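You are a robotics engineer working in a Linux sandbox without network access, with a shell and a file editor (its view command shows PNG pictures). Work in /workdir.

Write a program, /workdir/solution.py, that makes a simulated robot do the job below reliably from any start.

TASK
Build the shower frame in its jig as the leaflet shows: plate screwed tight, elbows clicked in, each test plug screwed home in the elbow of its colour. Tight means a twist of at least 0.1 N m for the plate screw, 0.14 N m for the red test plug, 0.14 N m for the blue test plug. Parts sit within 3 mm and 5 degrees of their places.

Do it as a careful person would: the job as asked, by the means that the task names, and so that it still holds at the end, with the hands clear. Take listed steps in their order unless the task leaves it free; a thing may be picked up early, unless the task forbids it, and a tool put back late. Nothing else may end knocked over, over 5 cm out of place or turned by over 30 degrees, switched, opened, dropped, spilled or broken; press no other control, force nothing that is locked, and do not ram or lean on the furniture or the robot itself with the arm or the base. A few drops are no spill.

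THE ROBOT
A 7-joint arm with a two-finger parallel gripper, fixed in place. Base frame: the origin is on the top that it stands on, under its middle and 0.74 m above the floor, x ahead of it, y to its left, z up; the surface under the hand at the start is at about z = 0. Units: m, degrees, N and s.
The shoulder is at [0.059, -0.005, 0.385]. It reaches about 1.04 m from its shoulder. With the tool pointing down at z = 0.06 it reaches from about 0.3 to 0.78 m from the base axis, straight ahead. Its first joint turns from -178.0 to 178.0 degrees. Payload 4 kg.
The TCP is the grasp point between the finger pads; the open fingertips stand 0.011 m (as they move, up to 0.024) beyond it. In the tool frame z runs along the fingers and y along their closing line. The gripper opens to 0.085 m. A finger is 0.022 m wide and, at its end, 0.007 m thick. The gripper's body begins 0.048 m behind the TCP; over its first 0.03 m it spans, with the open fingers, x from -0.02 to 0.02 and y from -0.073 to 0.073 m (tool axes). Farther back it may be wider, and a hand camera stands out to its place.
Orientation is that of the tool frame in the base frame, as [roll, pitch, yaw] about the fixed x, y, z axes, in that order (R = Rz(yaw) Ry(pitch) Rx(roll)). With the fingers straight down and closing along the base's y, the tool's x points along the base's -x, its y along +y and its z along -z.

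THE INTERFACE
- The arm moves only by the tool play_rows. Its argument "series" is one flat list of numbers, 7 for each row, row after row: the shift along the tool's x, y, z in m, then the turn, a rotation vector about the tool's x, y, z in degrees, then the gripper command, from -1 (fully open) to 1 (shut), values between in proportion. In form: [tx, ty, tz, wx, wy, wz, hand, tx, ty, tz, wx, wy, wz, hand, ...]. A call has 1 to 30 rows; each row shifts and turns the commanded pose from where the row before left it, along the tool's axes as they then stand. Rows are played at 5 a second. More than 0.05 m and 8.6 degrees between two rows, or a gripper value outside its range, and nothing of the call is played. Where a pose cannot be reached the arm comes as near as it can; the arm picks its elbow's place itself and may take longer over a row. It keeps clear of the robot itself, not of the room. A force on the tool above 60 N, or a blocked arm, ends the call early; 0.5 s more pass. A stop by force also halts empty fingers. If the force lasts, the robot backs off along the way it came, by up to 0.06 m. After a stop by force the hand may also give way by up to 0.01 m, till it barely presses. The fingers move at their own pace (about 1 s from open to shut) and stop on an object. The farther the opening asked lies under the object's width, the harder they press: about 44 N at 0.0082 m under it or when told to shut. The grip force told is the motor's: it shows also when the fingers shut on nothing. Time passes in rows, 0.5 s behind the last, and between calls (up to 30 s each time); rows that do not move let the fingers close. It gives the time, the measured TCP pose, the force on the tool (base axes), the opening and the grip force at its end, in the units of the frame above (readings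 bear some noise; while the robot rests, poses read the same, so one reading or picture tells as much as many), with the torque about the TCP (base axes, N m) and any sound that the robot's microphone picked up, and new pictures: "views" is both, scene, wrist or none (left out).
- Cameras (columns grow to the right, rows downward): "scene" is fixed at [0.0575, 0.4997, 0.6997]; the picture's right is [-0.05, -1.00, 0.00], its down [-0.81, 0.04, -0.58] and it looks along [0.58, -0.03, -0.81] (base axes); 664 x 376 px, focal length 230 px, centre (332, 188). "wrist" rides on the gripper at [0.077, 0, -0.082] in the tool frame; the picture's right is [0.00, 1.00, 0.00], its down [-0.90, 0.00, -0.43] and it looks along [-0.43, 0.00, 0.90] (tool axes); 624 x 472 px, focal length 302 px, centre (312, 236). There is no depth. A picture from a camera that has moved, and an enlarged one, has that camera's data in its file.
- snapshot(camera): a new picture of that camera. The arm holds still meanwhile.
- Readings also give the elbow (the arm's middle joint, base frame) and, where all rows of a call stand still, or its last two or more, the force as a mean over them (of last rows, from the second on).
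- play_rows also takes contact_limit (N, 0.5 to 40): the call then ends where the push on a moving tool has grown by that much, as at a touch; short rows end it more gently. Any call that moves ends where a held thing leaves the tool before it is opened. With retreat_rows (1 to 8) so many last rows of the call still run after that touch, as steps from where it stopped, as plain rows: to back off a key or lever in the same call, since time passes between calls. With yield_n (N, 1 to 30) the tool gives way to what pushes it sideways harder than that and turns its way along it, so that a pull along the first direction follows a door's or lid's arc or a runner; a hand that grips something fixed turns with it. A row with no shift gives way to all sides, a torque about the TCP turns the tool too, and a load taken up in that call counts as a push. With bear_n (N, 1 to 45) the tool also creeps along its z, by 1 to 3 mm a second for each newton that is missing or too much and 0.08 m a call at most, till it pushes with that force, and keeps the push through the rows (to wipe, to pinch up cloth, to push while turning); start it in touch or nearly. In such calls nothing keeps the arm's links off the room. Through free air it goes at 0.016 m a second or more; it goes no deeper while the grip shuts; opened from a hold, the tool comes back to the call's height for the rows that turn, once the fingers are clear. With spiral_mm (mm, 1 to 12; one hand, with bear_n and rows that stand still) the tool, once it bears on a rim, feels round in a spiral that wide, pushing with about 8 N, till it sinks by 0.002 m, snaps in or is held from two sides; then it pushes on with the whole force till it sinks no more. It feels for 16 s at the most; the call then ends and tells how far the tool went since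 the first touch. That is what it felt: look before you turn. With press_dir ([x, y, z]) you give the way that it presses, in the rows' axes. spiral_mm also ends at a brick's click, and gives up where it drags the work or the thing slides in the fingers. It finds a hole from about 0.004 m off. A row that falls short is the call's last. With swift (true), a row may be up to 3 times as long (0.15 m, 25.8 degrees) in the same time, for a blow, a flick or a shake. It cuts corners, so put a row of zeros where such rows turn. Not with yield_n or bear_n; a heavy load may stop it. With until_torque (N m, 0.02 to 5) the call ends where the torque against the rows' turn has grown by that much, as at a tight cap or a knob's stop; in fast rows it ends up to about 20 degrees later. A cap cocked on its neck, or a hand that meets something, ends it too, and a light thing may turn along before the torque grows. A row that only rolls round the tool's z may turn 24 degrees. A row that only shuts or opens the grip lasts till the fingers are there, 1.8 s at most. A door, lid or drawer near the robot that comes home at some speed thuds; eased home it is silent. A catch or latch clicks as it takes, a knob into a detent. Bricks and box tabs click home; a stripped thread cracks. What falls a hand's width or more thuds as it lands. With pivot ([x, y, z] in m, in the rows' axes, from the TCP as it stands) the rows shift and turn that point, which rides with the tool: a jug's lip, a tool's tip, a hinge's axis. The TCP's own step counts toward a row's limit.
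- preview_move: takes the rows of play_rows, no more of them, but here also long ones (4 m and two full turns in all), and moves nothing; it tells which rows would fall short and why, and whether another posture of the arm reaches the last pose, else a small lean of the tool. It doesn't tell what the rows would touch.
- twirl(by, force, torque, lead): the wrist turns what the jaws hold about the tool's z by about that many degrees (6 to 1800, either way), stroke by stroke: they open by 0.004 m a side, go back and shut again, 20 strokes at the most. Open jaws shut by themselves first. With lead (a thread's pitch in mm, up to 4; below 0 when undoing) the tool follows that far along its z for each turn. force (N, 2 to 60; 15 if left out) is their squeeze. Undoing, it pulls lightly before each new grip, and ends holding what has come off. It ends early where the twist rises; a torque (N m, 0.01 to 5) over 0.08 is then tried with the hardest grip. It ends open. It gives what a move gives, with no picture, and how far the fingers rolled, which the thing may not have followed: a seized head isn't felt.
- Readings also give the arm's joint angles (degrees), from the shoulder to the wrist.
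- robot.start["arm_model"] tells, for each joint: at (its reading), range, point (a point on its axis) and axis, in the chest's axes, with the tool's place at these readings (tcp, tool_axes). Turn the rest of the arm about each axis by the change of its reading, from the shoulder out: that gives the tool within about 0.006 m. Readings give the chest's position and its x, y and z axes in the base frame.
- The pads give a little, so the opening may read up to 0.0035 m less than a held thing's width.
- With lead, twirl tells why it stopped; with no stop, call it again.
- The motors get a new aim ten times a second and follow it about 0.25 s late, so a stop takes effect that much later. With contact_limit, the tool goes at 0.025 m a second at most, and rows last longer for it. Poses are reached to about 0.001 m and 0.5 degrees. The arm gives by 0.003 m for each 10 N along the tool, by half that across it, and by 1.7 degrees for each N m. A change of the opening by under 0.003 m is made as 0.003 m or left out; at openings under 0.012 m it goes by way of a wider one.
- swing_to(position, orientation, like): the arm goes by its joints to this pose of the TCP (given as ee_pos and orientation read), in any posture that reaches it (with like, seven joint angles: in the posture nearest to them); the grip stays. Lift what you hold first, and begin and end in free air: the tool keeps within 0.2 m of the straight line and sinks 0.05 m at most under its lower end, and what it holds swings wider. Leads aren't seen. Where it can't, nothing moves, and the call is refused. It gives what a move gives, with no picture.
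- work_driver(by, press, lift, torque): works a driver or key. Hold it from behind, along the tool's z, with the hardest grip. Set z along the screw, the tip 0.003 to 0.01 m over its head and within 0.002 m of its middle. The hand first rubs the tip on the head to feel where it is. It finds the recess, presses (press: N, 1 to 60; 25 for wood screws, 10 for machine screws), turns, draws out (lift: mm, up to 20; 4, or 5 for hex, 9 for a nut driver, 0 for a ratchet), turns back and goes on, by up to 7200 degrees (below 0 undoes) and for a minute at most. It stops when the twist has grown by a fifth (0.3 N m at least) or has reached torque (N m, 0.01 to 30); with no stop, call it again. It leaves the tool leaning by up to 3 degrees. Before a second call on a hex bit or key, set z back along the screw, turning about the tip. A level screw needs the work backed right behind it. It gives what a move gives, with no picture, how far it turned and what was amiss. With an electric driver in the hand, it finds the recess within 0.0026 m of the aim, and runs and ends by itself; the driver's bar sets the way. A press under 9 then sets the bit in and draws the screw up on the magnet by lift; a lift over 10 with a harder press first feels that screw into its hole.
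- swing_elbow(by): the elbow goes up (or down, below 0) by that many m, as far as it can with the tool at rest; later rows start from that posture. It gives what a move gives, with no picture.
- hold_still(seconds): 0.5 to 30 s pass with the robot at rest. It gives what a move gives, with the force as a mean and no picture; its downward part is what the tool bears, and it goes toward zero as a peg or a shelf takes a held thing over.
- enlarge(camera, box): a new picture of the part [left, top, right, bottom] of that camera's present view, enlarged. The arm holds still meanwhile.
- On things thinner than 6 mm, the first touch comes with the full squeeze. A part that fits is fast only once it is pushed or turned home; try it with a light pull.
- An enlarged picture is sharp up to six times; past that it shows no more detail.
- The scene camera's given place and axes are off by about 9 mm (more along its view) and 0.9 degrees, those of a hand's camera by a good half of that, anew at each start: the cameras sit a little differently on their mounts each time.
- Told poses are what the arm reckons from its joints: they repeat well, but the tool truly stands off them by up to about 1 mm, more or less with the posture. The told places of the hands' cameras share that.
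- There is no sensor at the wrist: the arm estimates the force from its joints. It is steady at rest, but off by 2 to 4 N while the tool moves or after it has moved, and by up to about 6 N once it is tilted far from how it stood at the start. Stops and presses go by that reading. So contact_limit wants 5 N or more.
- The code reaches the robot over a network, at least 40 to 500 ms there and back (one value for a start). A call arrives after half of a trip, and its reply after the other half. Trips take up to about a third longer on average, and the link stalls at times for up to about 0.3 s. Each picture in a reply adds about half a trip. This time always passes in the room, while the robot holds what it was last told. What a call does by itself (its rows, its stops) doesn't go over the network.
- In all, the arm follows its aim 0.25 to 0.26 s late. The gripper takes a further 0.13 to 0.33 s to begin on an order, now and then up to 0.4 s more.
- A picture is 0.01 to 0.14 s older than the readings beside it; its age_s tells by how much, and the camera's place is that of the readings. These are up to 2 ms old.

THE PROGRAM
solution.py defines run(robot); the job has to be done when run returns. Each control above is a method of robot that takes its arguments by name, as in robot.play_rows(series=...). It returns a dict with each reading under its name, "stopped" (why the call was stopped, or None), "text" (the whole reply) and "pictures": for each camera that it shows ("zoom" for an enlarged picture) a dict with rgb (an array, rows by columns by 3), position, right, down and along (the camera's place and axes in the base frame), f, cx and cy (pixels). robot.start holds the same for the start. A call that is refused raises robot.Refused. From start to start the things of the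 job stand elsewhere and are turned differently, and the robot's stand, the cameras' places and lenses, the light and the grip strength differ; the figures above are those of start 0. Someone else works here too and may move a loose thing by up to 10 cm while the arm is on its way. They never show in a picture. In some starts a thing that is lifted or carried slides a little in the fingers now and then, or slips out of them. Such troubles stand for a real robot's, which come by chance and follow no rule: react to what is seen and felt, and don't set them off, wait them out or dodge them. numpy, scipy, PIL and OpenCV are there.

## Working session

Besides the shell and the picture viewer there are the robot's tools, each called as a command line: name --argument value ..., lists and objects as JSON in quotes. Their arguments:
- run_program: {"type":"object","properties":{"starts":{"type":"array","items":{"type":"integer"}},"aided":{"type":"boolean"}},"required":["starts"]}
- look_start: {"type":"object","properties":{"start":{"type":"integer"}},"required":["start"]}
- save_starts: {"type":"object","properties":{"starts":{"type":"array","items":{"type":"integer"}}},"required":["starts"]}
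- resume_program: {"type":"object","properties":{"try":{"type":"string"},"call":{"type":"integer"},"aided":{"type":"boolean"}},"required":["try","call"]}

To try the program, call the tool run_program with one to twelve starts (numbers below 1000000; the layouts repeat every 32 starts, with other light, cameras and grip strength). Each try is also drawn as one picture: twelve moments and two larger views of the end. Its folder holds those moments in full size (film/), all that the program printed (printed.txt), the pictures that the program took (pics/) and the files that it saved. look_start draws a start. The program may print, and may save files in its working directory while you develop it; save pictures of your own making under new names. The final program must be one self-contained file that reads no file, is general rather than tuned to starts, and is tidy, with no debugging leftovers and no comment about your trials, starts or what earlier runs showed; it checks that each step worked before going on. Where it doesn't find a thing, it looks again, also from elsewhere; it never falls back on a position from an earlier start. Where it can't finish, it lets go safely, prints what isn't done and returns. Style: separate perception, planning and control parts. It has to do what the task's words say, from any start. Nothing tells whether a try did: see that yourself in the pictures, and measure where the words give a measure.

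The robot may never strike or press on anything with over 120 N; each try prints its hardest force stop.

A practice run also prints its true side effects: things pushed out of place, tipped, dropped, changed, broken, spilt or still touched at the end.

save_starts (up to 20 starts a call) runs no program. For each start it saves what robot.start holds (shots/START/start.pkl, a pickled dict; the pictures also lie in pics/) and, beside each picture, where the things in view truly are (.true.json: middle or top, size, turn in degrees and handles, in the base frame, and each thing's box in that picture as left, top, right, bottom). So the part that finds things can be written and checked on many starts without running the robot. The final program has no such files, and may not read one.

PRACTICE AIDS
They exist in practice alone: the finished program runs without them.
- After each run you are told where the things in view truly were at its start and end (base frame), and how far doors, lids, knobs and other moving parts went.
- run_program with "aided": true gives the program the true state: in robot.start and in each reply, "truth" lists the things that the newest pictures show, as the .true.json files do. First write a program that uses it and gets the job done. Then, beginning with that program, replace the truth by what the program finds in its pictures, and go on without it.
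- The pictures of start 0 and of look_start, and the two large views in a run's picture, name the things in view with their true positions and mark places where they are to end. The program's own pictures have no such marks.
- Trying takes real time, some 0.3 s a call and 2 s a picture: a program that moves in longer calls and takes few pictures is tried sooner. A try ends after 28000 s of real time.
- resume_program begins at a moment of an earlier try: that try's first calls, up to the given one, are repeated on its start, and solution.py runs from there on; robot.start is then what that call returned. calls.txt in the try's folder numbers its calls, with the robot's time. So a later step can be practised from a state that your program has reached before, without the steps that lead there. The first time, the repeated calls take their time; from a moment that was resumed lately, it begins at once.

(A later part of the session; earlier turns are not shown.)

```bash
cd /workdir && ls src dev | head -120 && wc -l src/*.py && cat dev/t66.py
```

```text
dev:
D.py
F.py
G
H
L
R
S.py
SL
_e.py
ba0.py
build.py
drill.py
drill2.py
e1.py
e10.py
e11.py
e12.py
e13.py
e14.py
e15.py
e16.py
e17.py
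e2.py
e3.py
e4.py
e5.py
e6.py
e7.py
e8.py
e9.py
ed.py
fake.py
good_052.py
hook.py
inject.py
kin0.py
layouts.pkl
lib0.py
m1.py
m2.py
m3.py
m4.py
mont.py
mount0.pkl
p0.py
slack.py
st.py
t1.py
t10.py
t11.py
t12.py
t13.py
t14.py
t15.py
t16.py
t17.py
t18.py
t19.py
t2.py
t20.py
t21.py
t22.py
t23.py
t24.py
t25.py
t26.py
t27.py
t28.py
t29.py
t3.py
t30.py
t31.py
t32.py
t33.py
t34.py
t35.py
t36.py
t37.py
t38.py
t39.py
t3b.py
t4.py
t40.py
t41.py
t42.py
t43.py
t44.py
t45.py
t46.py
t47.py
t48.py
t49.py
t5.py
t50.py
t51.py
t52.py
t53.py
t54.py
t55.py
t56.py
t57.py
t58.py
t59.py
t6.py
t60.py
t61.py
t62.py
t63.py
t64.py
t65.py
t66.py
t7.py
t7b.py
t8.py
t9.py
x1.py

src:
10_geometry.py
   244 src/10_geometry.py
   163 src/20_parts.py
    50 src/22_patterns.py
   240 src/30_perception.py
   113 src/32_finding.py
   132 src/33_tumbled.py
   180 src/34_scene.py
   433 src/40_planning.py
   122 src/42_grasps.py
   110 src/50_control.py
   455 src/60_skills.py
   409 src/70_job.py
  2651 total
import sys,glob,json
from S import *
from PIL import Image
d=glob.glob(f'/workdir/runs/{sys.argv[1]}*')[0]; a,n=int(sys.argv[2]),int(sys.argv[3]); kind=sys.argv[4]
F=[f for f in sorted(glob.glob(d+f'/pics/*{kind}.png')) if int(f.split('/')[-1].split('_')[0])>=a][:n]; print([f.split('/')[-1] for f in F])
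grid([np.array(Image.open(f).convert('RGB')) for f in F],int(sys.argv[5]),int(sys.argv[6]))
```

```bash
cd /workdir && cat src/10_geometry.py src/20_parts.py src/22_patterns.py
```

```text
import collections
import contextlib
import functools
import itertools
import re

import cv2
import numpy as np
from scipy import ndimage
from scipy.optimize import least_squares
from scipy.spatial import ConvexHull
from scipy.spatial.transform import Rotation

MM = 0.001
EX, EY, EZ = np.eye(3)


class Trouble(Exception):
    """A step did not work out; the message tells what was seen or felt."""


class NoWay(Trouble):
    """The planner found no free way to a pose, or no room for a grasp."""


# =============================================================================
# Geometry: poses are 4 x 4 matrices, lengths in metres, angles in degrees
# =============================================================================

def shift(x=0.0, y=0.0, z=0.0):
    pose = np.eye(4)
    pose[:3, 3] = x, y, z
    return pose


def turn(axis, degrees):
    pose = np.eye(4)
    pose[:3, :3] = cv2.Rodrigues(np.asarray(axis, float) * np.radians(degrees))[0]
    return pose


def twist(six):
    """Pose from a shift and a rotation vector in radians."""
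    pose = shift(*six[:3])
    pose[:3, :3] = cv2.Rodrigues(np.array(six[3:6], float))[0]
    return pose


def flat(x, y, z, yaw):
    return shift(x, y, z) @ turn(EZ, yaw)


def inv(pose):
    out = np.eye(4)
    out[:3, :3] = pose[:3, :3].T
    out[:3, 3] = -pose[:3, :3].T @ pose[:3, 3]
    return out


def apply(pose, points):
    return np.asarray(points, float) @ pose[:3, :3].T + pose[:3, 3]


def rotvec(matrix):
    return Rotation.from_matrix(matrix[:3, :3]).as_rotvec()


def unit(v):
    return v / np.maximum(np.linalg.norm(v, axis=-1, keepdims=True), 1e-12)


def wrap(degrees, period=360.0):
    return (degrees + period / 2) % period - period / 2


def heading(v):
    return float(np.degrees(np.arctan2(v[1], v[0])))


def angle_between(a, b):
    return float(np.degrees(np.arccos(np.clip(unit(a) @ unit(b), -1, 1))))


def gap(a, b):
    """Distance and angle between two poses."""
    return (float(np.linalg.norm(a[:3, 3] - b[:3, 3])),
            float(np.degrees(np.linalg.norm(rotvec(inv(a) @ b)))))


def blend(a, b, share):
    out = a @ twist([0, 0, 0, *(share * rotvec(inv(a) @ b))])
    out[:3, 3] = a[:3, 3] + share * (b[:3, 3] - a[:3, 3])
    return out


def tool_down(position, yaw):
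    """Fingers straight down, the camera's side of the hand towards the heading yaw."""
    return flat(*position, yaw) @ turn(EX, 180)


def stood_on(up):
    """The least turn that brings a direction to point straight up."""
    axis = np.cross(up, EZ)
    return turn(unit(axis) if np.linalg.norm(axis) > 1e-6 else EX, angle_between(up, EZ))


def way_out(tool):
    """The steepest direction in which open fingers can leave what lies between them."""
    return unit(EZ - tool[:3, 1] * tool[2, 1])


class Shape:
    """A rigid thing, given in millimetres: edges that show in pictures and convex solids."""

    def __init__(self, spacing=3.0):
        self.spacing = spacing
        self.points, self.tangents = np.zeros((0, 3)), np.zeros((0, 3))
        self.rods, self.solids, self.corners = [], [], []

    def line(self, a, b, spacing=None):
        a, b = np.array(a, float), np.array(b, float)
        count = max(1, round(np.linalg.norm(b - a) / (spacing or self.spacing)))
        share = (np.arange(count)[:, None] + 0.5) / count
        return self._edges(a + share * (b - a), np.tile(unit(b - a), (count, 1)))

    def loop(self, corners, spacing=None):
        for a, b in zip(corners, np.roll(corners, -1, axis=0)):
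            self.line(a, b, spacing)
        return self

    def circle(self, centre, radius, axis=2, spacing=None):
        count = max(12, int(2 * np.pi * radius / (spacing or self.spacing)))
        out = self._ring(count, axis)
        return self._edges(np.array(centre) + radius * out, np.cross(np.eye(3)[axis], out))

    def prism(self, outline, axis, low, high, edges=True, solid=True):
        """An outline in the two other axes, drawn out along the given one."""
        ends = [np.insert(np.array(outline, float), axis, end, axis=1) for end in (low, high)]
        if edges:
            self.loop(ends[0]).loop(ends[1])
            for a, b in zip(*ends):
                self.line(a, b)
        if solid:
            normals = unit(np.cross(np.roll(ends[0], -1, axis=0) - ends[0], np.eye(3)[axis]))
            normals *= np.sign(np.sum(normals * (ends[0] - ends[0].mean(0)), axis=1))[:, None]
            offsets = np.r_[np.sum(normals * ends[0], axis=1), high, -low]
            self.solids.append((np.vstack([normals, np.eye(3)[axis], -np.eye(3)[axis]]), offsets * MM))
            self.corners.append(np.vstack(ends) * MM)
        return self

    def box(self, x, y, z, edges=True):
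        outline = [(x[0], y[0]), (x[1], y[0]), (x[1], y[1]), (x[0], y[1])]
        return self.prism(outline, 2, min(z), max(z), edges)

    def rod(self, centre, radius, axis, low, high, rims=(0, 1), solid=True):
        """A cylinder along an axis, round the centre given in the two other axes."""
        ends = [np.insert(np.array(centre, float), axis, end) for end in (low, high)]
        for i in rims:
            self.circle(ends[i], radius, axis)
        count = max(1, round((high - low) / self.spacing))
        share = (np.arange(count)[:, None] + 0.5) / count
        self.rods.append(((ends[0] + share * (ends[1] - ends[0])) * MM, np.eye(3)[axis], radius * MM))
        if solid:
            outline = np.delete(self._ring(12, axis), axis, axis=1) * radius + centre
            self.prism(outline, axis, low, high, edges=False)
        return self

    def outline_from(self, eye):
        """Edge points and their tangents, with the flanks of the cylinders as seen from eye."""
        points, tangents = [self.points], [self.tangents]
        for spine, axis, radius in self.rods:
            to_eye = eye - spine[0]
            to_eye = to_eye - axis * (to_eye @ axis)
            near = radius / max(np.linalg.norm(to_eye), 1e-9)
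            if near < 0.8:
                for side in (-1, 1):
                    out = near * unit(to_eye) + side * np.sqrt(1 - near ** 2) * np.cross(axis, unit(to_eye))
                    points.append(spine + radius * out)
                    tangents.append(np.tile(axis, (len(spine), 1)))
        return np.vstack(points), np.vstack(tangents)

    def entry(self, eye, rays, grow=0.0):
        """How many times its length each ray from eye runs till it enters the shape (all in the shape's axes)."""
        nearest = np.full(len(rays), np.inf)
        for normals, offsets in self.solids:
            rate = rays @ normals.T
            rate[np.abs(rate) < 1e-12] = 1e-12
            share = (offsets + grow - normals @ eye) / rate
            enter, leave = np.where(rate < 0, share, 0).max(1), np.where(rate > 0, share, np.inf).min(1)
            nearest = np.where(enter < leave, np.minimum(nearest, enter), nearest)
        return nearest

    def hides(self, eye, points, grow=-0.25 * MM):
        """Which points lie behind or in the shape as seen from eye."""
        return self.entry(eye, points - eye, grow) < 1

    def distance(self, points):
        """About how far each point lies outside the shape (below zero: inside)."""
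        return np.min([(points @ normals.T - offsets).max(1) for normals, offsets in self.solids], axis=0)

    def bounds(self):
        corners = np.vstack(self.corners)
        return corners.min(0), corners.max(0)

    def probes(self):
        """Points along the edges of the solids, with which to feel for collisions."""
        points = []
        for corners in self.corners:
            ends = corners.reshape(2, -1, 3)
            partners = np.vstack([np.roll(ends, 1, axis=1).reshape(-1, 3), ends[1]])
            for a, b in zip(np.vstack([corners, ends[0]]), partners):
                length = np.linalg.norm(b - a)
                points.append(np.linspace(a, b, 2 + int(length / max(8 * MM, length / 25))))
        return np.unique(np.vstack(points).round(5), axis=0)

    def filling(self):
        """A few hundred points spread evenly through the shape."""
        points = np.random.default_rng(0).uniform(*self.bounds, (20000, 3))
        return points[self.distance(points) < -0.6 * MM][:300]

    def faces(self):
        """The outward normals of the convex hull, each divided by its face's distance from the middle of mass."""
        planes = ConvexHull(np.vstack(self.corners) - self.filling.mean(0)).equations
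        return planes[:, :3] / -planes[:, 3:]

    def toppled(self, ups):
        """The directions of the shape that end upward when it is let go on a level top with the given ones upward."""
        for _ in range(8):
            ups = -unit(self.faces[(ups @ self.faces.T).argmin(-1)])
        return ups

    def _edges(self, points, tangents):
        self.points = np.vstack([self.points, points * MM])
        self.tangents = np.vstack([self.tangents, tangents])
        return self

    @staticmethod
    def _ring(count, axis):
        angles = np.arange(count) * 2 * np.pi / count
        return np.insert(np.c_[np.cos(angles), np.sin(angles)], axis, 0, axis=1)


# =============================================================================
# The kit: shapes in millimetres, each standing on z = 0, and where they belong
# =============================================================================

SIDES = (-1, 1)
COLOURS = ("red", "blue")
LEDGES = (0, 15 * MM, 78 * MM)  # heights of the bench, the jig's board and the frame's top


def jig_shape():
    shape = Shape(4).box((-128, 128), (-182, 182), (0, 15))
    for stud, s in itertools.product((-135, 135), SIDES):
        stop = [(0, 15), (0, 29), (3, 33), (16, 33), (16, 15)]
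        shape.prism([(stud + s * (19.8 + a), z) for a, z in stop], 0, -30, 30)
        shape.prism([(s * (110.8 + a), z) for a, z in stop], 1, stud - 19, stud + 19)
    return shape


def stand_shape():
    """The block with two holes, in which a screw can be stood upright."""
    shape = Shape(2).box((-40, 40), (-18, 18), (0, 15))
    return shape.circle((-22, 0, 15), 3.5, spacing=0.7).circle((22, 0, 15), 3.5, spacing=0.7)


def stud_shape():
    housing = [(24.5, 63), (23, 61.4), (23, 47), (-23, 47), (-23, 61.4), (-24.5, 63)]
    outline = [(-110, 0), (110, 0), (110, 63), *[(at + x, z) for at in (60, -60) for x, z in housing], (-110, 63)]
    shape = Shape().prism(outline, 1, -19, 19, solid=False).box((-110, 110), (-19, 19), (0, 47), False)
    for x in ((-110, -84), (-36, 36), (84, 110)):
        shape.box(x, (-19, 19), (0, 63), False)
    return shape


def noggin_shape():
    notch = [(19.4, 0), (19.4, 16), (-19.4, 16), (-19.4, 0)]
    outline = [(-170, 32), (170, 32), (170, 0), *[(at + x, z) for at in (135, -135) for x, z in notch], (-170, 0)]
    shape = Shape().prism(outline, 1, -22.5, 22.5, solid=False).box((-170, 170), (-22.5, 22.5), (16, 32), False)
    for x in ((-170, -154.4), (-115.6, 115.6), (154.4, 170)):
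        shape.box(x, (-22.5, 22.5), (0, 32), False)
    return shape


def with_inserts(shape):
    for x, radius in itertools.product((-25, 25), (3.3, 6.05)):
        shape.circle((x, 0, 32), radius, spacing=1)
    return shape


def with_clips(shape):
    shape.spacing = 2
    jaw = [(13, 32), (13, 57), (11, 57), (8, 52.7), (8, 41)]
    for at in (-75, 75):
        outline = [(at + x, z) for x, z in jaw] + [(at - x, z) for x, z in jaw[::-1]]
        shape.prism(outline, 1, -8, 8, solid=False).box((at - 13, at + 13), (-8, 8), (32, 41), False)
        for s in SIDES:
            shape.prism([(at + s * x, z) for x, z in jaw[:4] + [(8, 32)]], 1, -8, 8, edges=False)
    return shape


def plate_shape():
    """The blue ring lies towards +x, the long flange towards +y."""
    shape = Shape(2.5).box((-103.7, 103.7), (-26, 26), (0, 3))
    return shape.box((-103.7, 103.7), (23.8, 26), (3, 19)).box((-45.3, 45.3), (-26, -23.8), (3, 19))


def with_rings(shape):
    for s in SIDES:
        shape.circle((s * 25, 0, 3), 3.95, spacing=0.8)
        for radius in (18.75, 22):
            shape.circle((s * 75, 0, 7), radius, spacing=2)
    return shape


def screw_shape():
    """The head sits on z = 0 and the shank hangs below it."""
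    shape = Shape(0.4).rod((0, 0), 5.42, 2, 0, 2.9).rod((0, 0), 2.85, 2, -15.2, 0, ())
    return shape.circle((0, 0, 4.15), 4.3).circle((0, 0, -16), 2.2)


def lying_screw(x, y, z, yaw):
    """The pose of a screw that rests on its head's rim and its tip, the head towards yaw."""
    return flat(x, y, z + 5.4 * MM, yaw) @ turn(EY, 79)


def bore_shape():
    """The mouth of a threaded insert."""
    return Shape(0.4).circle((0, 0, 0), 3.3)


def elbow_shape():
    """The socket stands on the origin and the tail runs along +x."""
    shape = Shape(2).rod((0, 0), 18, 2, 0, 4).rod((0, 0), 13.8, 2, 4, 40, (1,)).circle((0, 0, 40), 11)
    shape.rod((0, 14), 9.1, 0, 14, 32, (1,)).rod((0, 14), 7.5, 0, 32, 150, ()).rod((0, 14), 14, 0, 150, 180)
    return shape.circle((50, 0, 14), 7.55, 0).circle((85, 0, 14), 7.55, 0)


def plug_shape():
    """The wing runs along x."""
    shape = Shape(1.2).rod((0, 0), 10.3, 2, 0, 12.3, (0,)).rod((0, 0), 16, 2, 12.3, 16.5)
    return shape.box((-16.7, 16.7), (-4.8, 4.8), (16.5, 37))


def leaflet_shape():
    """The leaflet leans back along +x from its foot at the origin."""
    shape = Shape(8).loop([(0, -210, 1), (0, 210, 1), (190, 210, 265), (190, -210, 265)])
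    return shape.prism([(0, 0), (195, 0), (195, 267), (188, 267), (0, 3)], 1, -210, 210, edges=False)


def driver_shape():
    """The handle lies round the origin and the shaft runs along +x."""
    shape = Shape().rod((0, 15), 3, 0, 54, 150, ()).rod((0, 15), 15, 0, -35, 5, (), solid=False)
    return shape.box((-54, 54), (-18, 18), (0, 33), False)


def room_shape():
    """The limits of the work area, behind the jig and to its right."""
    shape = Shape().box((450, 2000), (-2000, 2000), (-1000, 2000), False)
    return shape.box((-2000, 2000), (-2000, -720), (-1000, 2000), False)


def pedestal_shape():
    """The robot's own foot, base plate, column and mast."""
    shape = Shape().box((-120, 124), (-133, 220), (72, 104), False).rod((25, 0), 85, 2, 0, 72, ())
    return shape.rod((60, 0), 52, 2, 104, 440, ()).rod((-40, 175), 45, 2, 104, 900, ())


def fingertip(opening):
    """How far the fingertips stand beyond the TCP at an opening."""
    return MM * float(np.interp(opening / MM, (0, 11, 30, 50, 60, 70, 78, 85),
                                (24.3, 24.2, 23.3, 20.8, 18.8, 16.2, 13.6, 11)))


@functools.lru_cache(maxsize=64)
def hand_shape(opening, whole=False):
    """The fingers in the tool frame, or the whole hand with its cameras and the wrist."""
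    half, tip = opening / MM / 2, fingertip(opening) / MM
    shape = Shape().box((-20, 20), (-38, 38), (-80, -48 if whole else -60), False)
    for s in SIDES:
        shape.box((-11, 11), sorted((s * half, s * (half + 7))), (tip - 38, tip), False)
        for rib in ([(6, 3.5), (11.3, 6), (13.2, 14), (13.2, 46), (6, 46)], [(6, 17), (12, 17), (28, 46), (6, 46)]):
            shape.prism([(s * (half + y), tip - z) for y, z in rib], 0, -8, 8, edges=False)
        links = [(half + 1, tip - 48), (half + 3, tip - 38), (half + 14, tip - 38), (half + 32, tip - 48),
                 (min(half + 58, 73), -75), (8, -80)]
        shape.prism([(s * y, z) for y, z in links], 0, -20, 20, edges=False)
    if whole:
        shape.rod((0, 0), 39, 2, -125, -76, ()).rod((0, 0), 47, 2, -350, -125, ())
        shape.box((55, 99), (-18, 18), (-115, -66), False).box((28, 74), (-48, 48), (-178, -113), False)
        shape.box((-68, -30), (-22, 22), (-117, -62), False)
    return shape


def pad_edges(opening):
    """The crisp edges of the two finger pads in the tool frame."""
    shape, half, tip = Shape(0.8), opening / MM / 2, fingertip(opening) / MM
    for s in SIDES:
        shape.line((-11, s * half, tip - 30), (-11, s * half, tip - 6))
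        shape.line((-5, s * half, tip), (5, s * half, tip))
        shape.line((11, s * (half + 1.52), tip - 35), (11, s * (half + 1.52), tip - 6))
        shape.line((11, s * (half + 6.53), tip - 33), (11, s * (half + 6.53), tip - 6))
        shape.line((11, s * (half + 2.5), tip - 37.5), (11, s * (half + 6), tip - 37.5), 0.3)
    return shape


# A pattern is a list of (colour, height, weight, points): where a colour shows from above, or must not.

def patch(colour, z, weight, x, y, count=(5, 3)):
    """A grid of points in a rectangle, the middle one first."""
    points = np.array(list(itertools.product(np.linspace(*x, count[0]), np.linspace(*y, count[1]))))
    return colour, z * MM, weight, np.vstack([points.mean(0), points]) * MM


def halo(colour, z, weight, x, radius):
    angles = np.arange(16) * np.pi / 8
    return colour, z * MM, weight, np.c_[x + radius * np.cos(angles), radius * np.sin(angles)] * MM


def wood_pattern(x, y, z):
    pattern = [patch("wood", z, 1, (4 - x, x - 4), (4 - y, y - 4), (9, 5))]
    for s in SIDES:
        pattern += [patch("wood", z, -0.2, (-x, x), (s * (y + 5), s * (y + 9)), (7, 2)),
                    patch("wood", z, -0.2, (s * (x + 5), s * (x + 12)), (6 - y, y - 6), (2, 4))]
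    return pattern


def plate_pattern():
    return [halo("blue", 6, 1, 75, 20.4), halo("red", 6, 1, -75, 20.4), halo("blue", 6, -1, 75, 10),
            halo("red", 6, -1, -75, 10), halo("blue", 6, -0.5, 75, 29), halo("red", 6, -0.5, -75, 29)]


def elbow_pattern(colour):
    return [patch(colour, 18, 0.35, (153, 177), (-9, 9)), patch(colour, 18, 0.35, (53, 82), (-4, 4)),
            patch("brass", 18, 0.4, (-11, 11), (-11, 11)), patch(colour, 18, -0.2, (185, 192), (-8, 8), (2, 3))]


def plug_pattern(colour):
    return [patch(colour, 18, 1, (-10, 10), (-10, 10), (4, 4)), halo(colour, 18, -1.5, 0, 27)]


def leaflet_pattern():
    pattern = [patch("paper", 6, 0.5, (4, 8), (-204, 204), (2, 15)),
               patch("paper", 6, -0.5, (-12, -6), (-204, 204), (2, 15))]
    for s in SIDES:
        pattern += [patch("paper", 18, 0.25, (6, 20), (s * 200, s * 205), (3, 2)),
                    patch("paper", 18, -0.25, (6, 20), (s * 215, s * 222), (3, 2))]
    return pattern


def driver_pattern():
    return [patch("orange", 18, 0.35, (-48, -34), (-9, 9)), patch("dark", 18, 0.35, (-22, 22), (-9, 9)),
            patch("orange", 18, 0.35, (34, 48), (-9, 9)), patch("orange", 18, -0.3, (-62, -58), (-9, 9)),
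            patch("orange", 18, -0.3, (58, 62), (-9, 9))]
```

```bash
cd /workdir && cat src/30_perception.py src/32_finding.py
```

```text
# =============================================================================
# Perception: pictures of the hand's camera, and shapes fitted to their edges
# =============================================================================

class Camera:
    """The hand's camera and its place in the tool frame, which is told only roughly."""

    def __init__(self):
        self.mount = shift(0.077, 0, -0.082) @ turn(EZ, 90) @ turn(EX, -25.5)

    def calibrate(self, views):
        """Corrects the mount from the finger pads and from overlapping views. Returns the bench's height."""
        middle = np.median([view.rgb for view in views], axis=0).astype(np.uint8)
        fingers = View(dict(views[0].picture, rgb=middle), np.eye(4), views[0].opening, self)
        pads = pad_edges(fingers.opening)

        def shift_to_pads(starts, slack):
            fits = [fit(pads, shift(*(start * self.mount[:3, 2])), [fingers], (*slack, 0, 0, 0),
                        frame=self.mount, free=True) for start in starts]
            best = max(fits, key=lambda found: found.support)
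            if best.support < 0.5:
                raise Trouble("the finger pads don't show clearly enough to calibrate the camera")
            self.mount = inv(best.pose) @ self.mount

        def meet(rotation):
            a, b = (tools[pairs[:, i].astype(int)] @ twist([0, 0, 0, *rotation]) @ self.mount for i in (0, 1))
            ray_a = unit(np.einsum("nij,nj->ni", a[:, :3, :3], pairs[:, 2:5]))
            ray_b = unit(np.einsum("nij,nj->ni", b[:, :3, :3], pairs[:, 5:8]))
            across, base = np.cross(ray_a, ray_b), b[:, :3, 3] - a[:, :3, 3]
            sine = np.linalg.norm(across, axis=1).clip(1e-6)
            reach = np.sum(np.cross(base, ray_b) * across, axis=1) / sine ** 2
            return np.sum(base * across, axis=1) / sine, a[:, 2, 3] + reach * ray_a[:, 2], sine

        shift_to_pads(np.arange(-30, 31, 6) * MM, (0.018, 0.018, 0.005))
        tools, pairs = np.array([view.tool for view in views]), match_features(views)
        miss, height, sine = meet(np.zeros(3))
        pairs = pairs[(np.abs(miss) < 0.03) & (sine > 0.2) & (np.abs(height - 0.1) < 0.2)]
        if len(pairs) < 30:
            raise Trouble("too few features to calibrate the camera")
        for _ in range(2):
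            found = least_squares(lambda x: meet(x)[0], np.zeros(3), loss="cauchy", f_scale=0.7 * MM, x_scale=0.01)
            self.mount = twist([0, 0, 0, *found.x]) @ self.mount
            shift_to_pads([0], (MM, MM, MM))
        miss, height, _ = meet(np.zeros(3))
        return float(np.median(np.r_[0, height[(np.abs(miss) < 1.5 * MM) & (np.abs(height) < 4 * MM)]]))


class View:
    """A picture with the state of the hand when it was taken."""

    def __init__(self, picture, tool, opening, camera, load=None):
        self.picture, self.tool, self.opening, self.camera = picture, tool, opening, camera
        self.load = load
        self.rgb = np.asarray(picture["rgb"], np.uint8)
        self.focal, self.centre = picture["f"], np.array([picture["cx"], picture["cy"]]) - 0.5
        self.size = np.array(self.rgb.shape[1::-1])
        self.tones = (4000 * cv2.GaussianBlur(np.sqrt(self.rgb.astype(np.float32) + 10), (0, 0), 0.7)).astype(np.uint16)
        self.hand = hand_shape(round(opening, 4))

    @property
    def pose(self):
        return self.tool @ self.camera.mount

    def project(self, points):
        """Pixels and depths of points in the base frame."""
        local = apply(inv(self.pose), points)
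        depth = local[:, 2].clip(min=1e-3)
        return local[:, :2] / depth[:, None] * self.focal + self.centre, depth

    def rays(self, pixels):
        """Directions through pixels, in the camera's axes."""
        return np.c_[(np.asarray(pixels) - self.centre) / self.focal, np.ones(len(pixels))]

    def tone(self, pixels):
        """The colours at a grid of pixels, on a scale on which the grain is about even."""
        return cv2.remap(self.tones, pixels.astype(np.float32), None, cv2.INTER_LINEAR,
                         borderMode=cv2.BORDER_REPLICATE) / np.float32(4000)

    def carried(self, apart_from):
        """The thing in the fingers as a (shape, pose) pair in a list, unless it has the given shape."""
        if self.load is None or self.load.thing.shape is apart_from:
            return []
        return [(self.load.thing.shape, self.tool @ self.load.hold)]

    def shows(self, points, others=()):
        """Which points lie in the picture and behind neither the hand nor one of the (shape, pose) pairs."""
        pixels, depth = self.project(points)
        seen = (depth > 0.02) & np.all((pixels > 3) & (pixels < self.size - 4), axis=1)
        eye = self.pose[:3, 3]
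        for shape, pose, grow in [(self.hand, self.tool, 1 * MM)] + [(*other, -0.25 * MM) for other in others]:
            seen[seen] = ~shape.hides(apply(inv(pose), eye), apply(inv(pose), points[seen]), grow)
        return seen

    def open_pixels(self, others=(), floor=-np.inf):
        """A mask of the pixels left free by the hand, and by the (shape, pose) pairs where they rise over a floor."""
        mask = np.full(self.rgb.shape[:2], 255, np.uint8)
        for shape, pose, rim in [(self.hand, self.tool, 12)] + [(*other, 4) for other in others]:
            for corners in (apply(pose, corners) for corners in shape.corners):
                pixels, depth = self.project(corners)
                if shape is self.hand or depth.min() > 0.02 and corners[:, 2].max() > floor:
                    hull = cv2.convexHull(pixels.clip(-5000, 5000).round().astype(np.int32))
                    cv2.polylines(cv2.fillConvexPoly(mask, hull, 0), [hull], True, 0, rim)
        return mask

    def box_round(self, points):
        """The part of the picture to enlarge so as to see these points in detail."""
        pixels = self.project(points)[0]
        low, high = pixels.min(0), pixels.max(0)
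        size = self.size * np.clip(((high - low + 16) / self.size).max(), 1 / 6, 1)
        corner = np.clip((low + high - size) / 2, 0, self.size - size)
        return [int(v) for v in (*corner, *(corner + size))]

    def edges_across(self, pixels, normals, reach):
        """Offsets (in pixels) and strengths (0 to 1) of the edges that cross each normal."""
        steps = np.arange(-reach - 2, reach + 3, dtype=np.float32)
        profile = 0
        for aside in (-1.5, 0, 1.5):
            at = (pixels + aside * normals[:, ::-1] * (-1, 1))[:, None] + steps[:, None] * normals[:, None]
            profile = profile + self.tone(at) / 3
        slope = np.linalg.norm(profile[:, 2:] - profile[:, :-2], axis=2)
        before, here, after = slope[:, :-2], slope[:, 1:-1], slope[:, 2:]
        peak = (here > before) & (here >= after)
        offsets = steps[2:-2] + peak * 0.5 * (before - after) / np.where(peak, before - 2 * here + after, -1)
        strengths = peak * here ** 2 / (here ** 2 + 0.6 ** 2)
        best = np.argsort(-strengths, axis=1)[:, :12]
        pad = ((0, 0), (0, 12 - best.shape[1]))
        return np.pad(np.take_along_axis(offsets, best, 1), pad), np.pad(np.take_along_axis(strengths, best, 1), pad)


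def looks_the_same(before, after, point, radius):
    """Whether the level patch round a point shows the same pattern in two views."""
    steps = np.linspace(-2.2 * radius, 2.2 * radius, 81)
    grid = point + np.stack([*np.meshgrid(steps, steps), np.zeros((81, 81))], axis=-1).reshape(-1, 3)
    patches = [view.tone(view.project(grid)[0].reshape(81, 81, 2)).mean(2) for view in (before, after)]
    a, b = [cv2.GaussianBlur(patch, (0, 0), 0.8) - cv2.GaussianBlur(patch, (0, 0), 3) for patch in patches]
    return cv2.matchTemplate(a, b[22:59, 22:59], cv2.TM_CCOEFF_NORMED).max() > 0.55


def match_features(views):
    """Rows of two view numbers and the two rays along which they see the same spot."""
    sift, found, pairs = cv2.SIFT_create(1800, contrastThreshold=0.01, enable_precise_upscale=True), [], []
    for view in views:
        spots, codes = sift.detectAndCompute(cv2.cvtColor(view.rgb, cv2.COLOR_RGB2GRAY), view.open_pixels())
        found.append((view.rays([spot.pt for spot in spots]), codes))
    for i, j in itertools.combinations(range(len(views)), 2):
        for best, second in cv2.BFMatcher().knnMatch(found[i][1], found[j][1], k=2):
            if best.distance < 0.72 * second.distance:
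                pairs.append((i, j, *found[i][0][best.queryIdx], *found[j][0][best.trainIdx]))
    return np.array(pairs).reshape(-1, 8)


class Fit(collections.namedtuple("Fit", "pose support count")):
    @property
    def merit(self):
        """The support, made less if only a few edge points were in sight."""
        return self.support * min(1, self.count / 170)


def gather_edges(shape, pose, views, frame, reach, others, free):
    """For each edge point in sight: its motion per change of the frame, nearby edges, and a pixel's size."""
    rows = []
    for view in views:
        eye = apply(inv(pose), view.pose[:3, 3])
        points, tangents = shape.outline_from(eye)
        seen = ~shape.hides(eye, points)
        points, tangents = apply(pose, points[seen]), tangents[seen] @ pose[:3, :3].T
        seen = np.ones(len(points), bool) if free else view.shows(points, [*others, *view.carried(shape)])
        sight = unit(points - view.pose[:3, 3])
        seen &= np.linalg.norm(np.cross(sight, tangents), axis=1) > 0.3
        if seen.sum() < 3:
            continue
        points, normals = points[seen], unit(np.cross(sight[seen], tangents[seen]))
        pixels, depth = view.project(points)
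        along = unit(view.project(points + 0.1 * MM * tangents[seen])[0] - pixels)
        across = along[:, ::-1] * (-1, 1)
        pixel = 0.1 * MM / np.sum((view.project(points + 0.1 * MM * normals)[0] - pixels) * across, axis=1)
        across, pixel = across * np.sign(pixel)[:, None], np.abs(pixel)
        offsets, strengths = view.edges_across(pixels, across, int(np.clip(reach / np.median(pixel), 4, 90)))
        motion = np.c_[normals @ frame[:3, :3], np.cross(points - frame[:3, 3], normals) @ frame[:3, :3]]
        rows.append((motion, offsets * pixel[:, None], strengths, pixel))
    return [np.concatenate(part) for part in zip(*rows)]


def grid_steps(spans, blur):
    return np.where(spans > blur, np.ceil(spans / blur), 0).astype(int)


def search_grid(motion, offsets, strengths, slack, levers, blur):
    """The change within the slack that lays the most edge points on edges."""
    counts = grid_steps(slack * levers, blur)
    pick = np.unique(np.linspace(0, len(motion) - 1, 500 if np.prod(2 * counts + 1) < 10000 else 250).astype(int))
    axes = [np.linspace(-s, s, 2 * n + 1) if n else [0] for s, n in zip(slack, counts)]
    grid = np.stack(np.meshgrid(*axes, indexing="ij"), axis=-1).reshape(-1, 6).astype(np.float32)
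    rates = motion[pick].T.astype(np.float32) / np.float32(blur / 2)
    half = int((np.abs(grid).max(0) @ np.abs(rates)).max()) + 1
    apart = (offsets[pick, None, :] - (np.arange(-half, half + 1) * blur / 2)[None, :, None]) / blur
    table = (strengths[pick, None, :] * np.exp(-0.5 * apart ** 2)).max(2).astype(np.float32)
    middles = np.arange(len(pick), dtype=np.float32) * table.shape[1] + np.float32(half + 0.5)
    scores = np.concatenate([table.take((grid[i:i + 500] @ rates + middles).astype(np.int32)).mean(1)
                             for i in range(0, len(grid), 500)])
    return grid[np.argmax(scores - 0.004 * np.sum((grid / slack.clip(1e-9)) ** 2, axis=1))].astype(float)


def fit(shape, pose, views, slack, others=(), frame=None, free=False, effort=9000):
    """Moves a shape till its edges lie on those in the views.

    slack tells how far it may be off: three shifts and three turns (degrees) in the frame, which is the
    shape's own unless given. The support is the share of the edge points in sight that found an edge.
    """
    frame = pose if frame is None else frame
    slack = np.r_[slack[:3], np.radians(slack[3:])]
    arms = apply(inv(frame) @ pose, np.vstack([shape.points, *[rod[0] for rod in shape.rods]]))
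    levers = np.r_[1, 1, 1, [np.delete(np.abs(arms), i, 1).max() for i in range(3)]]
    loose, total, window = slack > 0, np.zeros(6), slack.copy()
    for _ in range(6):
        place = frame @ twist(total)
        span = np.linalg.norm(window * levers)
        edges = gather_edges(shape, place @ inv(frame) @ pose, views, place, span + 1 * MM, others, free)
        if not edges:
            return Fit(pose, 0.0, 0)
        motion, offsets, strengths, pixel = edges
        fine = np.hypot(0.7 * pixel, 0.15 * MM)
        blur = max(np.median(fine), (window * levers).max() / 12)
        while np.prod(2 * grid_steps(window * levers, blur) + 1) > effort:
            blur *= 1.1
        change = search_grid(motion, offsets, strengths, window, levers, blur)
        for width in np.geomspace(blur, blur / 3, 6):
            width = np.maximum(fine, width)
            pull = strengths * np.exp(-0.5 * ((offsets - (motion @ change)[:, None]) / width[:, None]) ** 2)
            nearest = np.take_along_axis(offsets, pull.argmax(1)[:, None], 1)[:, 0]
            weights, prior = pull.max(1) / width ** 2 / 4, 1 / slack[loose] ** 2
            normal = motion[:, loose].T @ (motion[:, loose] * weights[:, None]) + np.diag(prior)
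            change[loose] = np.linalg.solve(normal, motion[:, loose].T @ (weights * nearest) - prior * total[loose])
        total += change
        if blur <= np.median(fine) and np.abs(change * levers).max() < np.median(fine):
            break
        window = np.minimum(window, (2.5 * blur if blur > np.median(fine) else 0) / levers)
    return Fit(frame @ twist(total) @ inv(frame) @ pose, float(pull.max(1).mean()), len(pixel))


# -----------------------------------------------------------------------------
# Finding things: colour patterns on charts of the bench, confirmed by their edges
# -----------------------------------------------------------------------------

def ramp(values, zero, one):
    return np.clip((values - zero) / (one - zero), 0, 1)


def colour_classes(rgb, bench):
    """How much (0 to 255) each pixel belongs to each colour of the kit, judged against the bench's own colour."""
    logs = np.log(rgb.astype(np.float32) + 8) - np.log(bench.astype(np.float32) + 8)
    light, red, blue = logs[..., 1], logs[..., 0] - logs[..., 1], logs[..., 2] - logs[..., 1]
    glare = 0.5 * ramp(rgb[..., 0].astype(np.float32), 200, 245)
    classes = {
        "wood": ramp(red - blue + glare, 0.22, 0.45) * ramp(red, 0.7, 0.5) * ramp(blue, -1.1, -0.85)
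        * ramp(light, -1.2, -0.8),
        "brass": ramp(blue, -0.6, -0.95) * ramp(red, 0.8, 0.55),
        "red": ramp(red + 0.5 * blue.clip(max=0), 0.1, 0.7),
        "blue": ramp(blue - red, 0.1, 0.7),
        "orange": ramp(red, 0.3, 0.5) * ramp(red, 1.0, 0.8) * ramp(blue, -0.2, -0.4),
        "dark": ramp(light, -0.25, -0.55) * ramp(np.abs(red - blue), 0.6, 0.4),
        "paper": ramp(light, 0.1, 0.35) * ramp(red - blue, 0.5, 0.35),
    }
    return {colour: (255 * share).astype(np.uint8) for colour, share in classes.items()}


class Chart:
    """What a set of views shows, seen from straight above at any height over the bench."""

    CELL = 3 * MM

    def __init__(self, views, level, low, high):
        self.views, self.level, self.low = views, level, np.array(low)
        axes = [np.arange(a, b, self.CELL) for a, b in zip(low, high)]
        self.cells = np.stack(np.meshgrid(*axes, indexing="ij"), axis=-1)
        self.masks = [view.open_pixels() for view in views]
        self.classes, self.layers = [], {}

    def balance(self, bench=None):
        """Sorts the pixels by colour. Returns the bench's colour: the commonest, unless it is given."""
        if bench is None:
            rgb = np.vstack([self.drawn(view, view.rgb, 0)[self.drawn(view, mask, 0) > 127][::23]
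                             for view, mask in zip(self.views, self.masks)]).astype(float)
            warmth = np.log((rgb[:, 0] + 8) / (rgb[:, 2] + 8))
            bench = np.median(rgb[warmth < np.percentile(warmth, 45)], axis=0)
        self.classes = [colour_classes(view.rgb, bench) for view in self.views]
        return bench

    def drawn(self, view, picture, height):
        """A picture of a view as it falls on the chart's cells at a height."""
        cells = np.array([(0, self.CELL, self.low[0]), (self.CELL, 0, self.low[1]), (0, 0, self.level + height), (0, 0, 1)])
        lens = np.array([(view.focal, 0, view.centre[0]), (0, view.focal, view.centre[1]), (0, 0, 1)])
        return cv2.warpPerspective(picture, lens @ inv(view.pose)[:3] @ cells, self.cells.shape[1::-1],
                                   flags=cv2.INTER_LINEAR | cv2.WARP_INVERSE_MAP)

    def layer(self, colour, height):
        """How much each cell shows a colour at a height. Wood has to show from the bench up to there."""
        if (colour, height) not in self.layers:
            self.layers[colour, height] = 1
            for z in (0, height, height) if colour == "wood" else (height,):
                total, count = np.zeros((2, *self.cells.shape[:2]), np.float32)
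                for view, classes, mask in zip(self.views, self.classes, self.masks):
                    total += self.drawn(view, classes[colour] & mask, z)
                    count += self.drawn(view, mask, z)
                self.layers[colour, height] *= total / np.maximum(count, 255)
        return self.layers[colour, height]

    def match(self, pattern, yaws, allowed, count):
        """The best (score, pose) pairs of a pattern, among the places that allowed(points) lets through."""
        mask = allowed(self.cells.reshape(-1, 2)).reshape(self.cells.shape[:2])
        layers = [self.layer(colour, height) * mask for colour, height, _, _ in pattern]
        spots = np.argwhere(layers[0] > 0.25)
        spots = spots[::len(spots) // 9000 + 1]
        anchor, found = pattern[0][3][0], []
        for yaw in yaws if len(spots) else ():
            rotation, scores = turn(EZ, yaw)[:2, :2], 0
            for layer, (_, _, weight, points) in zip(layers, pattern):
                index = spots[:, None] + ((points - anchor) @ rotation.T / self.CELL).round().astype(int)
                scores += weight * layer.take(index[..., 0] * layer.shape[1] + index[..., 1], mode="clip").mean(1)
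            origins = self.low + spots * self.CELL - rotation @ anchor
            for _ in range(count):
                best = scores.argmax()
                found.append((scores[best], *origins[best], yaw))
                scores[np.linalg.norm(origins - origins[best], axis=1) < 0.03] = -9
        chosen = []
        for score, x, y, yaw in sorted(found, reverse=True):
            if score > 0 and all(np.hypot(x - pose[0, 3], y - pose[1, 3]) > 0.03 for _, pose in chosen):
                chosen.append((float(score), flat(x, y, self.level, yaw)))
        return chosen[:count]

    def specks(self, others):
        """Places where something small stands out from the ground in all views that see them, the plainest first."""
        total, weight = 0, 0
        for view in self.views:
            free = view.open_pixels(others, self.level + 5 * MM) > 0
            light = np.log(view.rgb.astype(np.float32).mean(2) + 8)
            smooth = cv2.GaussianBlur(light * free, (0, 0), 7) / cv2.GaussianBlur(free + 1e-6, (0, 0), 7)
            filled = np.where(free, light, smooth)
            ground = cv2.medianBlur((filled * 45).clip(0, 255).astype(np.uint8), 19) / 45
            detail = cv2.GaussianBlur(filled, (0, 0), 0.7) - cv2.GaussianBlur(filled, (0, 0), 2)
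            contrast = np.abs(detail).clip(max=0.12) + 0.5 * (ground - cv2.GaussianBlur(filled, (0, 0), 1)).clip(0, 0.3)
            seen = self.drawn(view, free.astype(np.float32), 4 * MM)
            total = total + self.drawn(view, contrast.astype(np.float32), 4 * MM) * seen
            weight = weight + seen
        mean = total / (weight + 0.5)
        energy = ndimage.gaussian_filter(mean, 1.3)
        strokes = [cv2.line(np.zeros((15, 15), np.uint8), (7 - x, 7 - y), (7 + x, 7 + y), 1)
                   for x, y in [(7, k) for k in range(-7, 7, 2)] + [(k, 7) for k in range(-5, 9, 2)]]
        energy -= np.max([cv2.morphologyEx(energy, cv2.MORPH_OPEN, stroke) for stroke in strokes], axis=0)
        peaks = (energy == ndimage.maximum_filter(energy, 7)) & (energy > 0)
        return np.insert(self.cells[peaks][np.argsort(-energy[peaks])], 2, self.level, axis=1)
```

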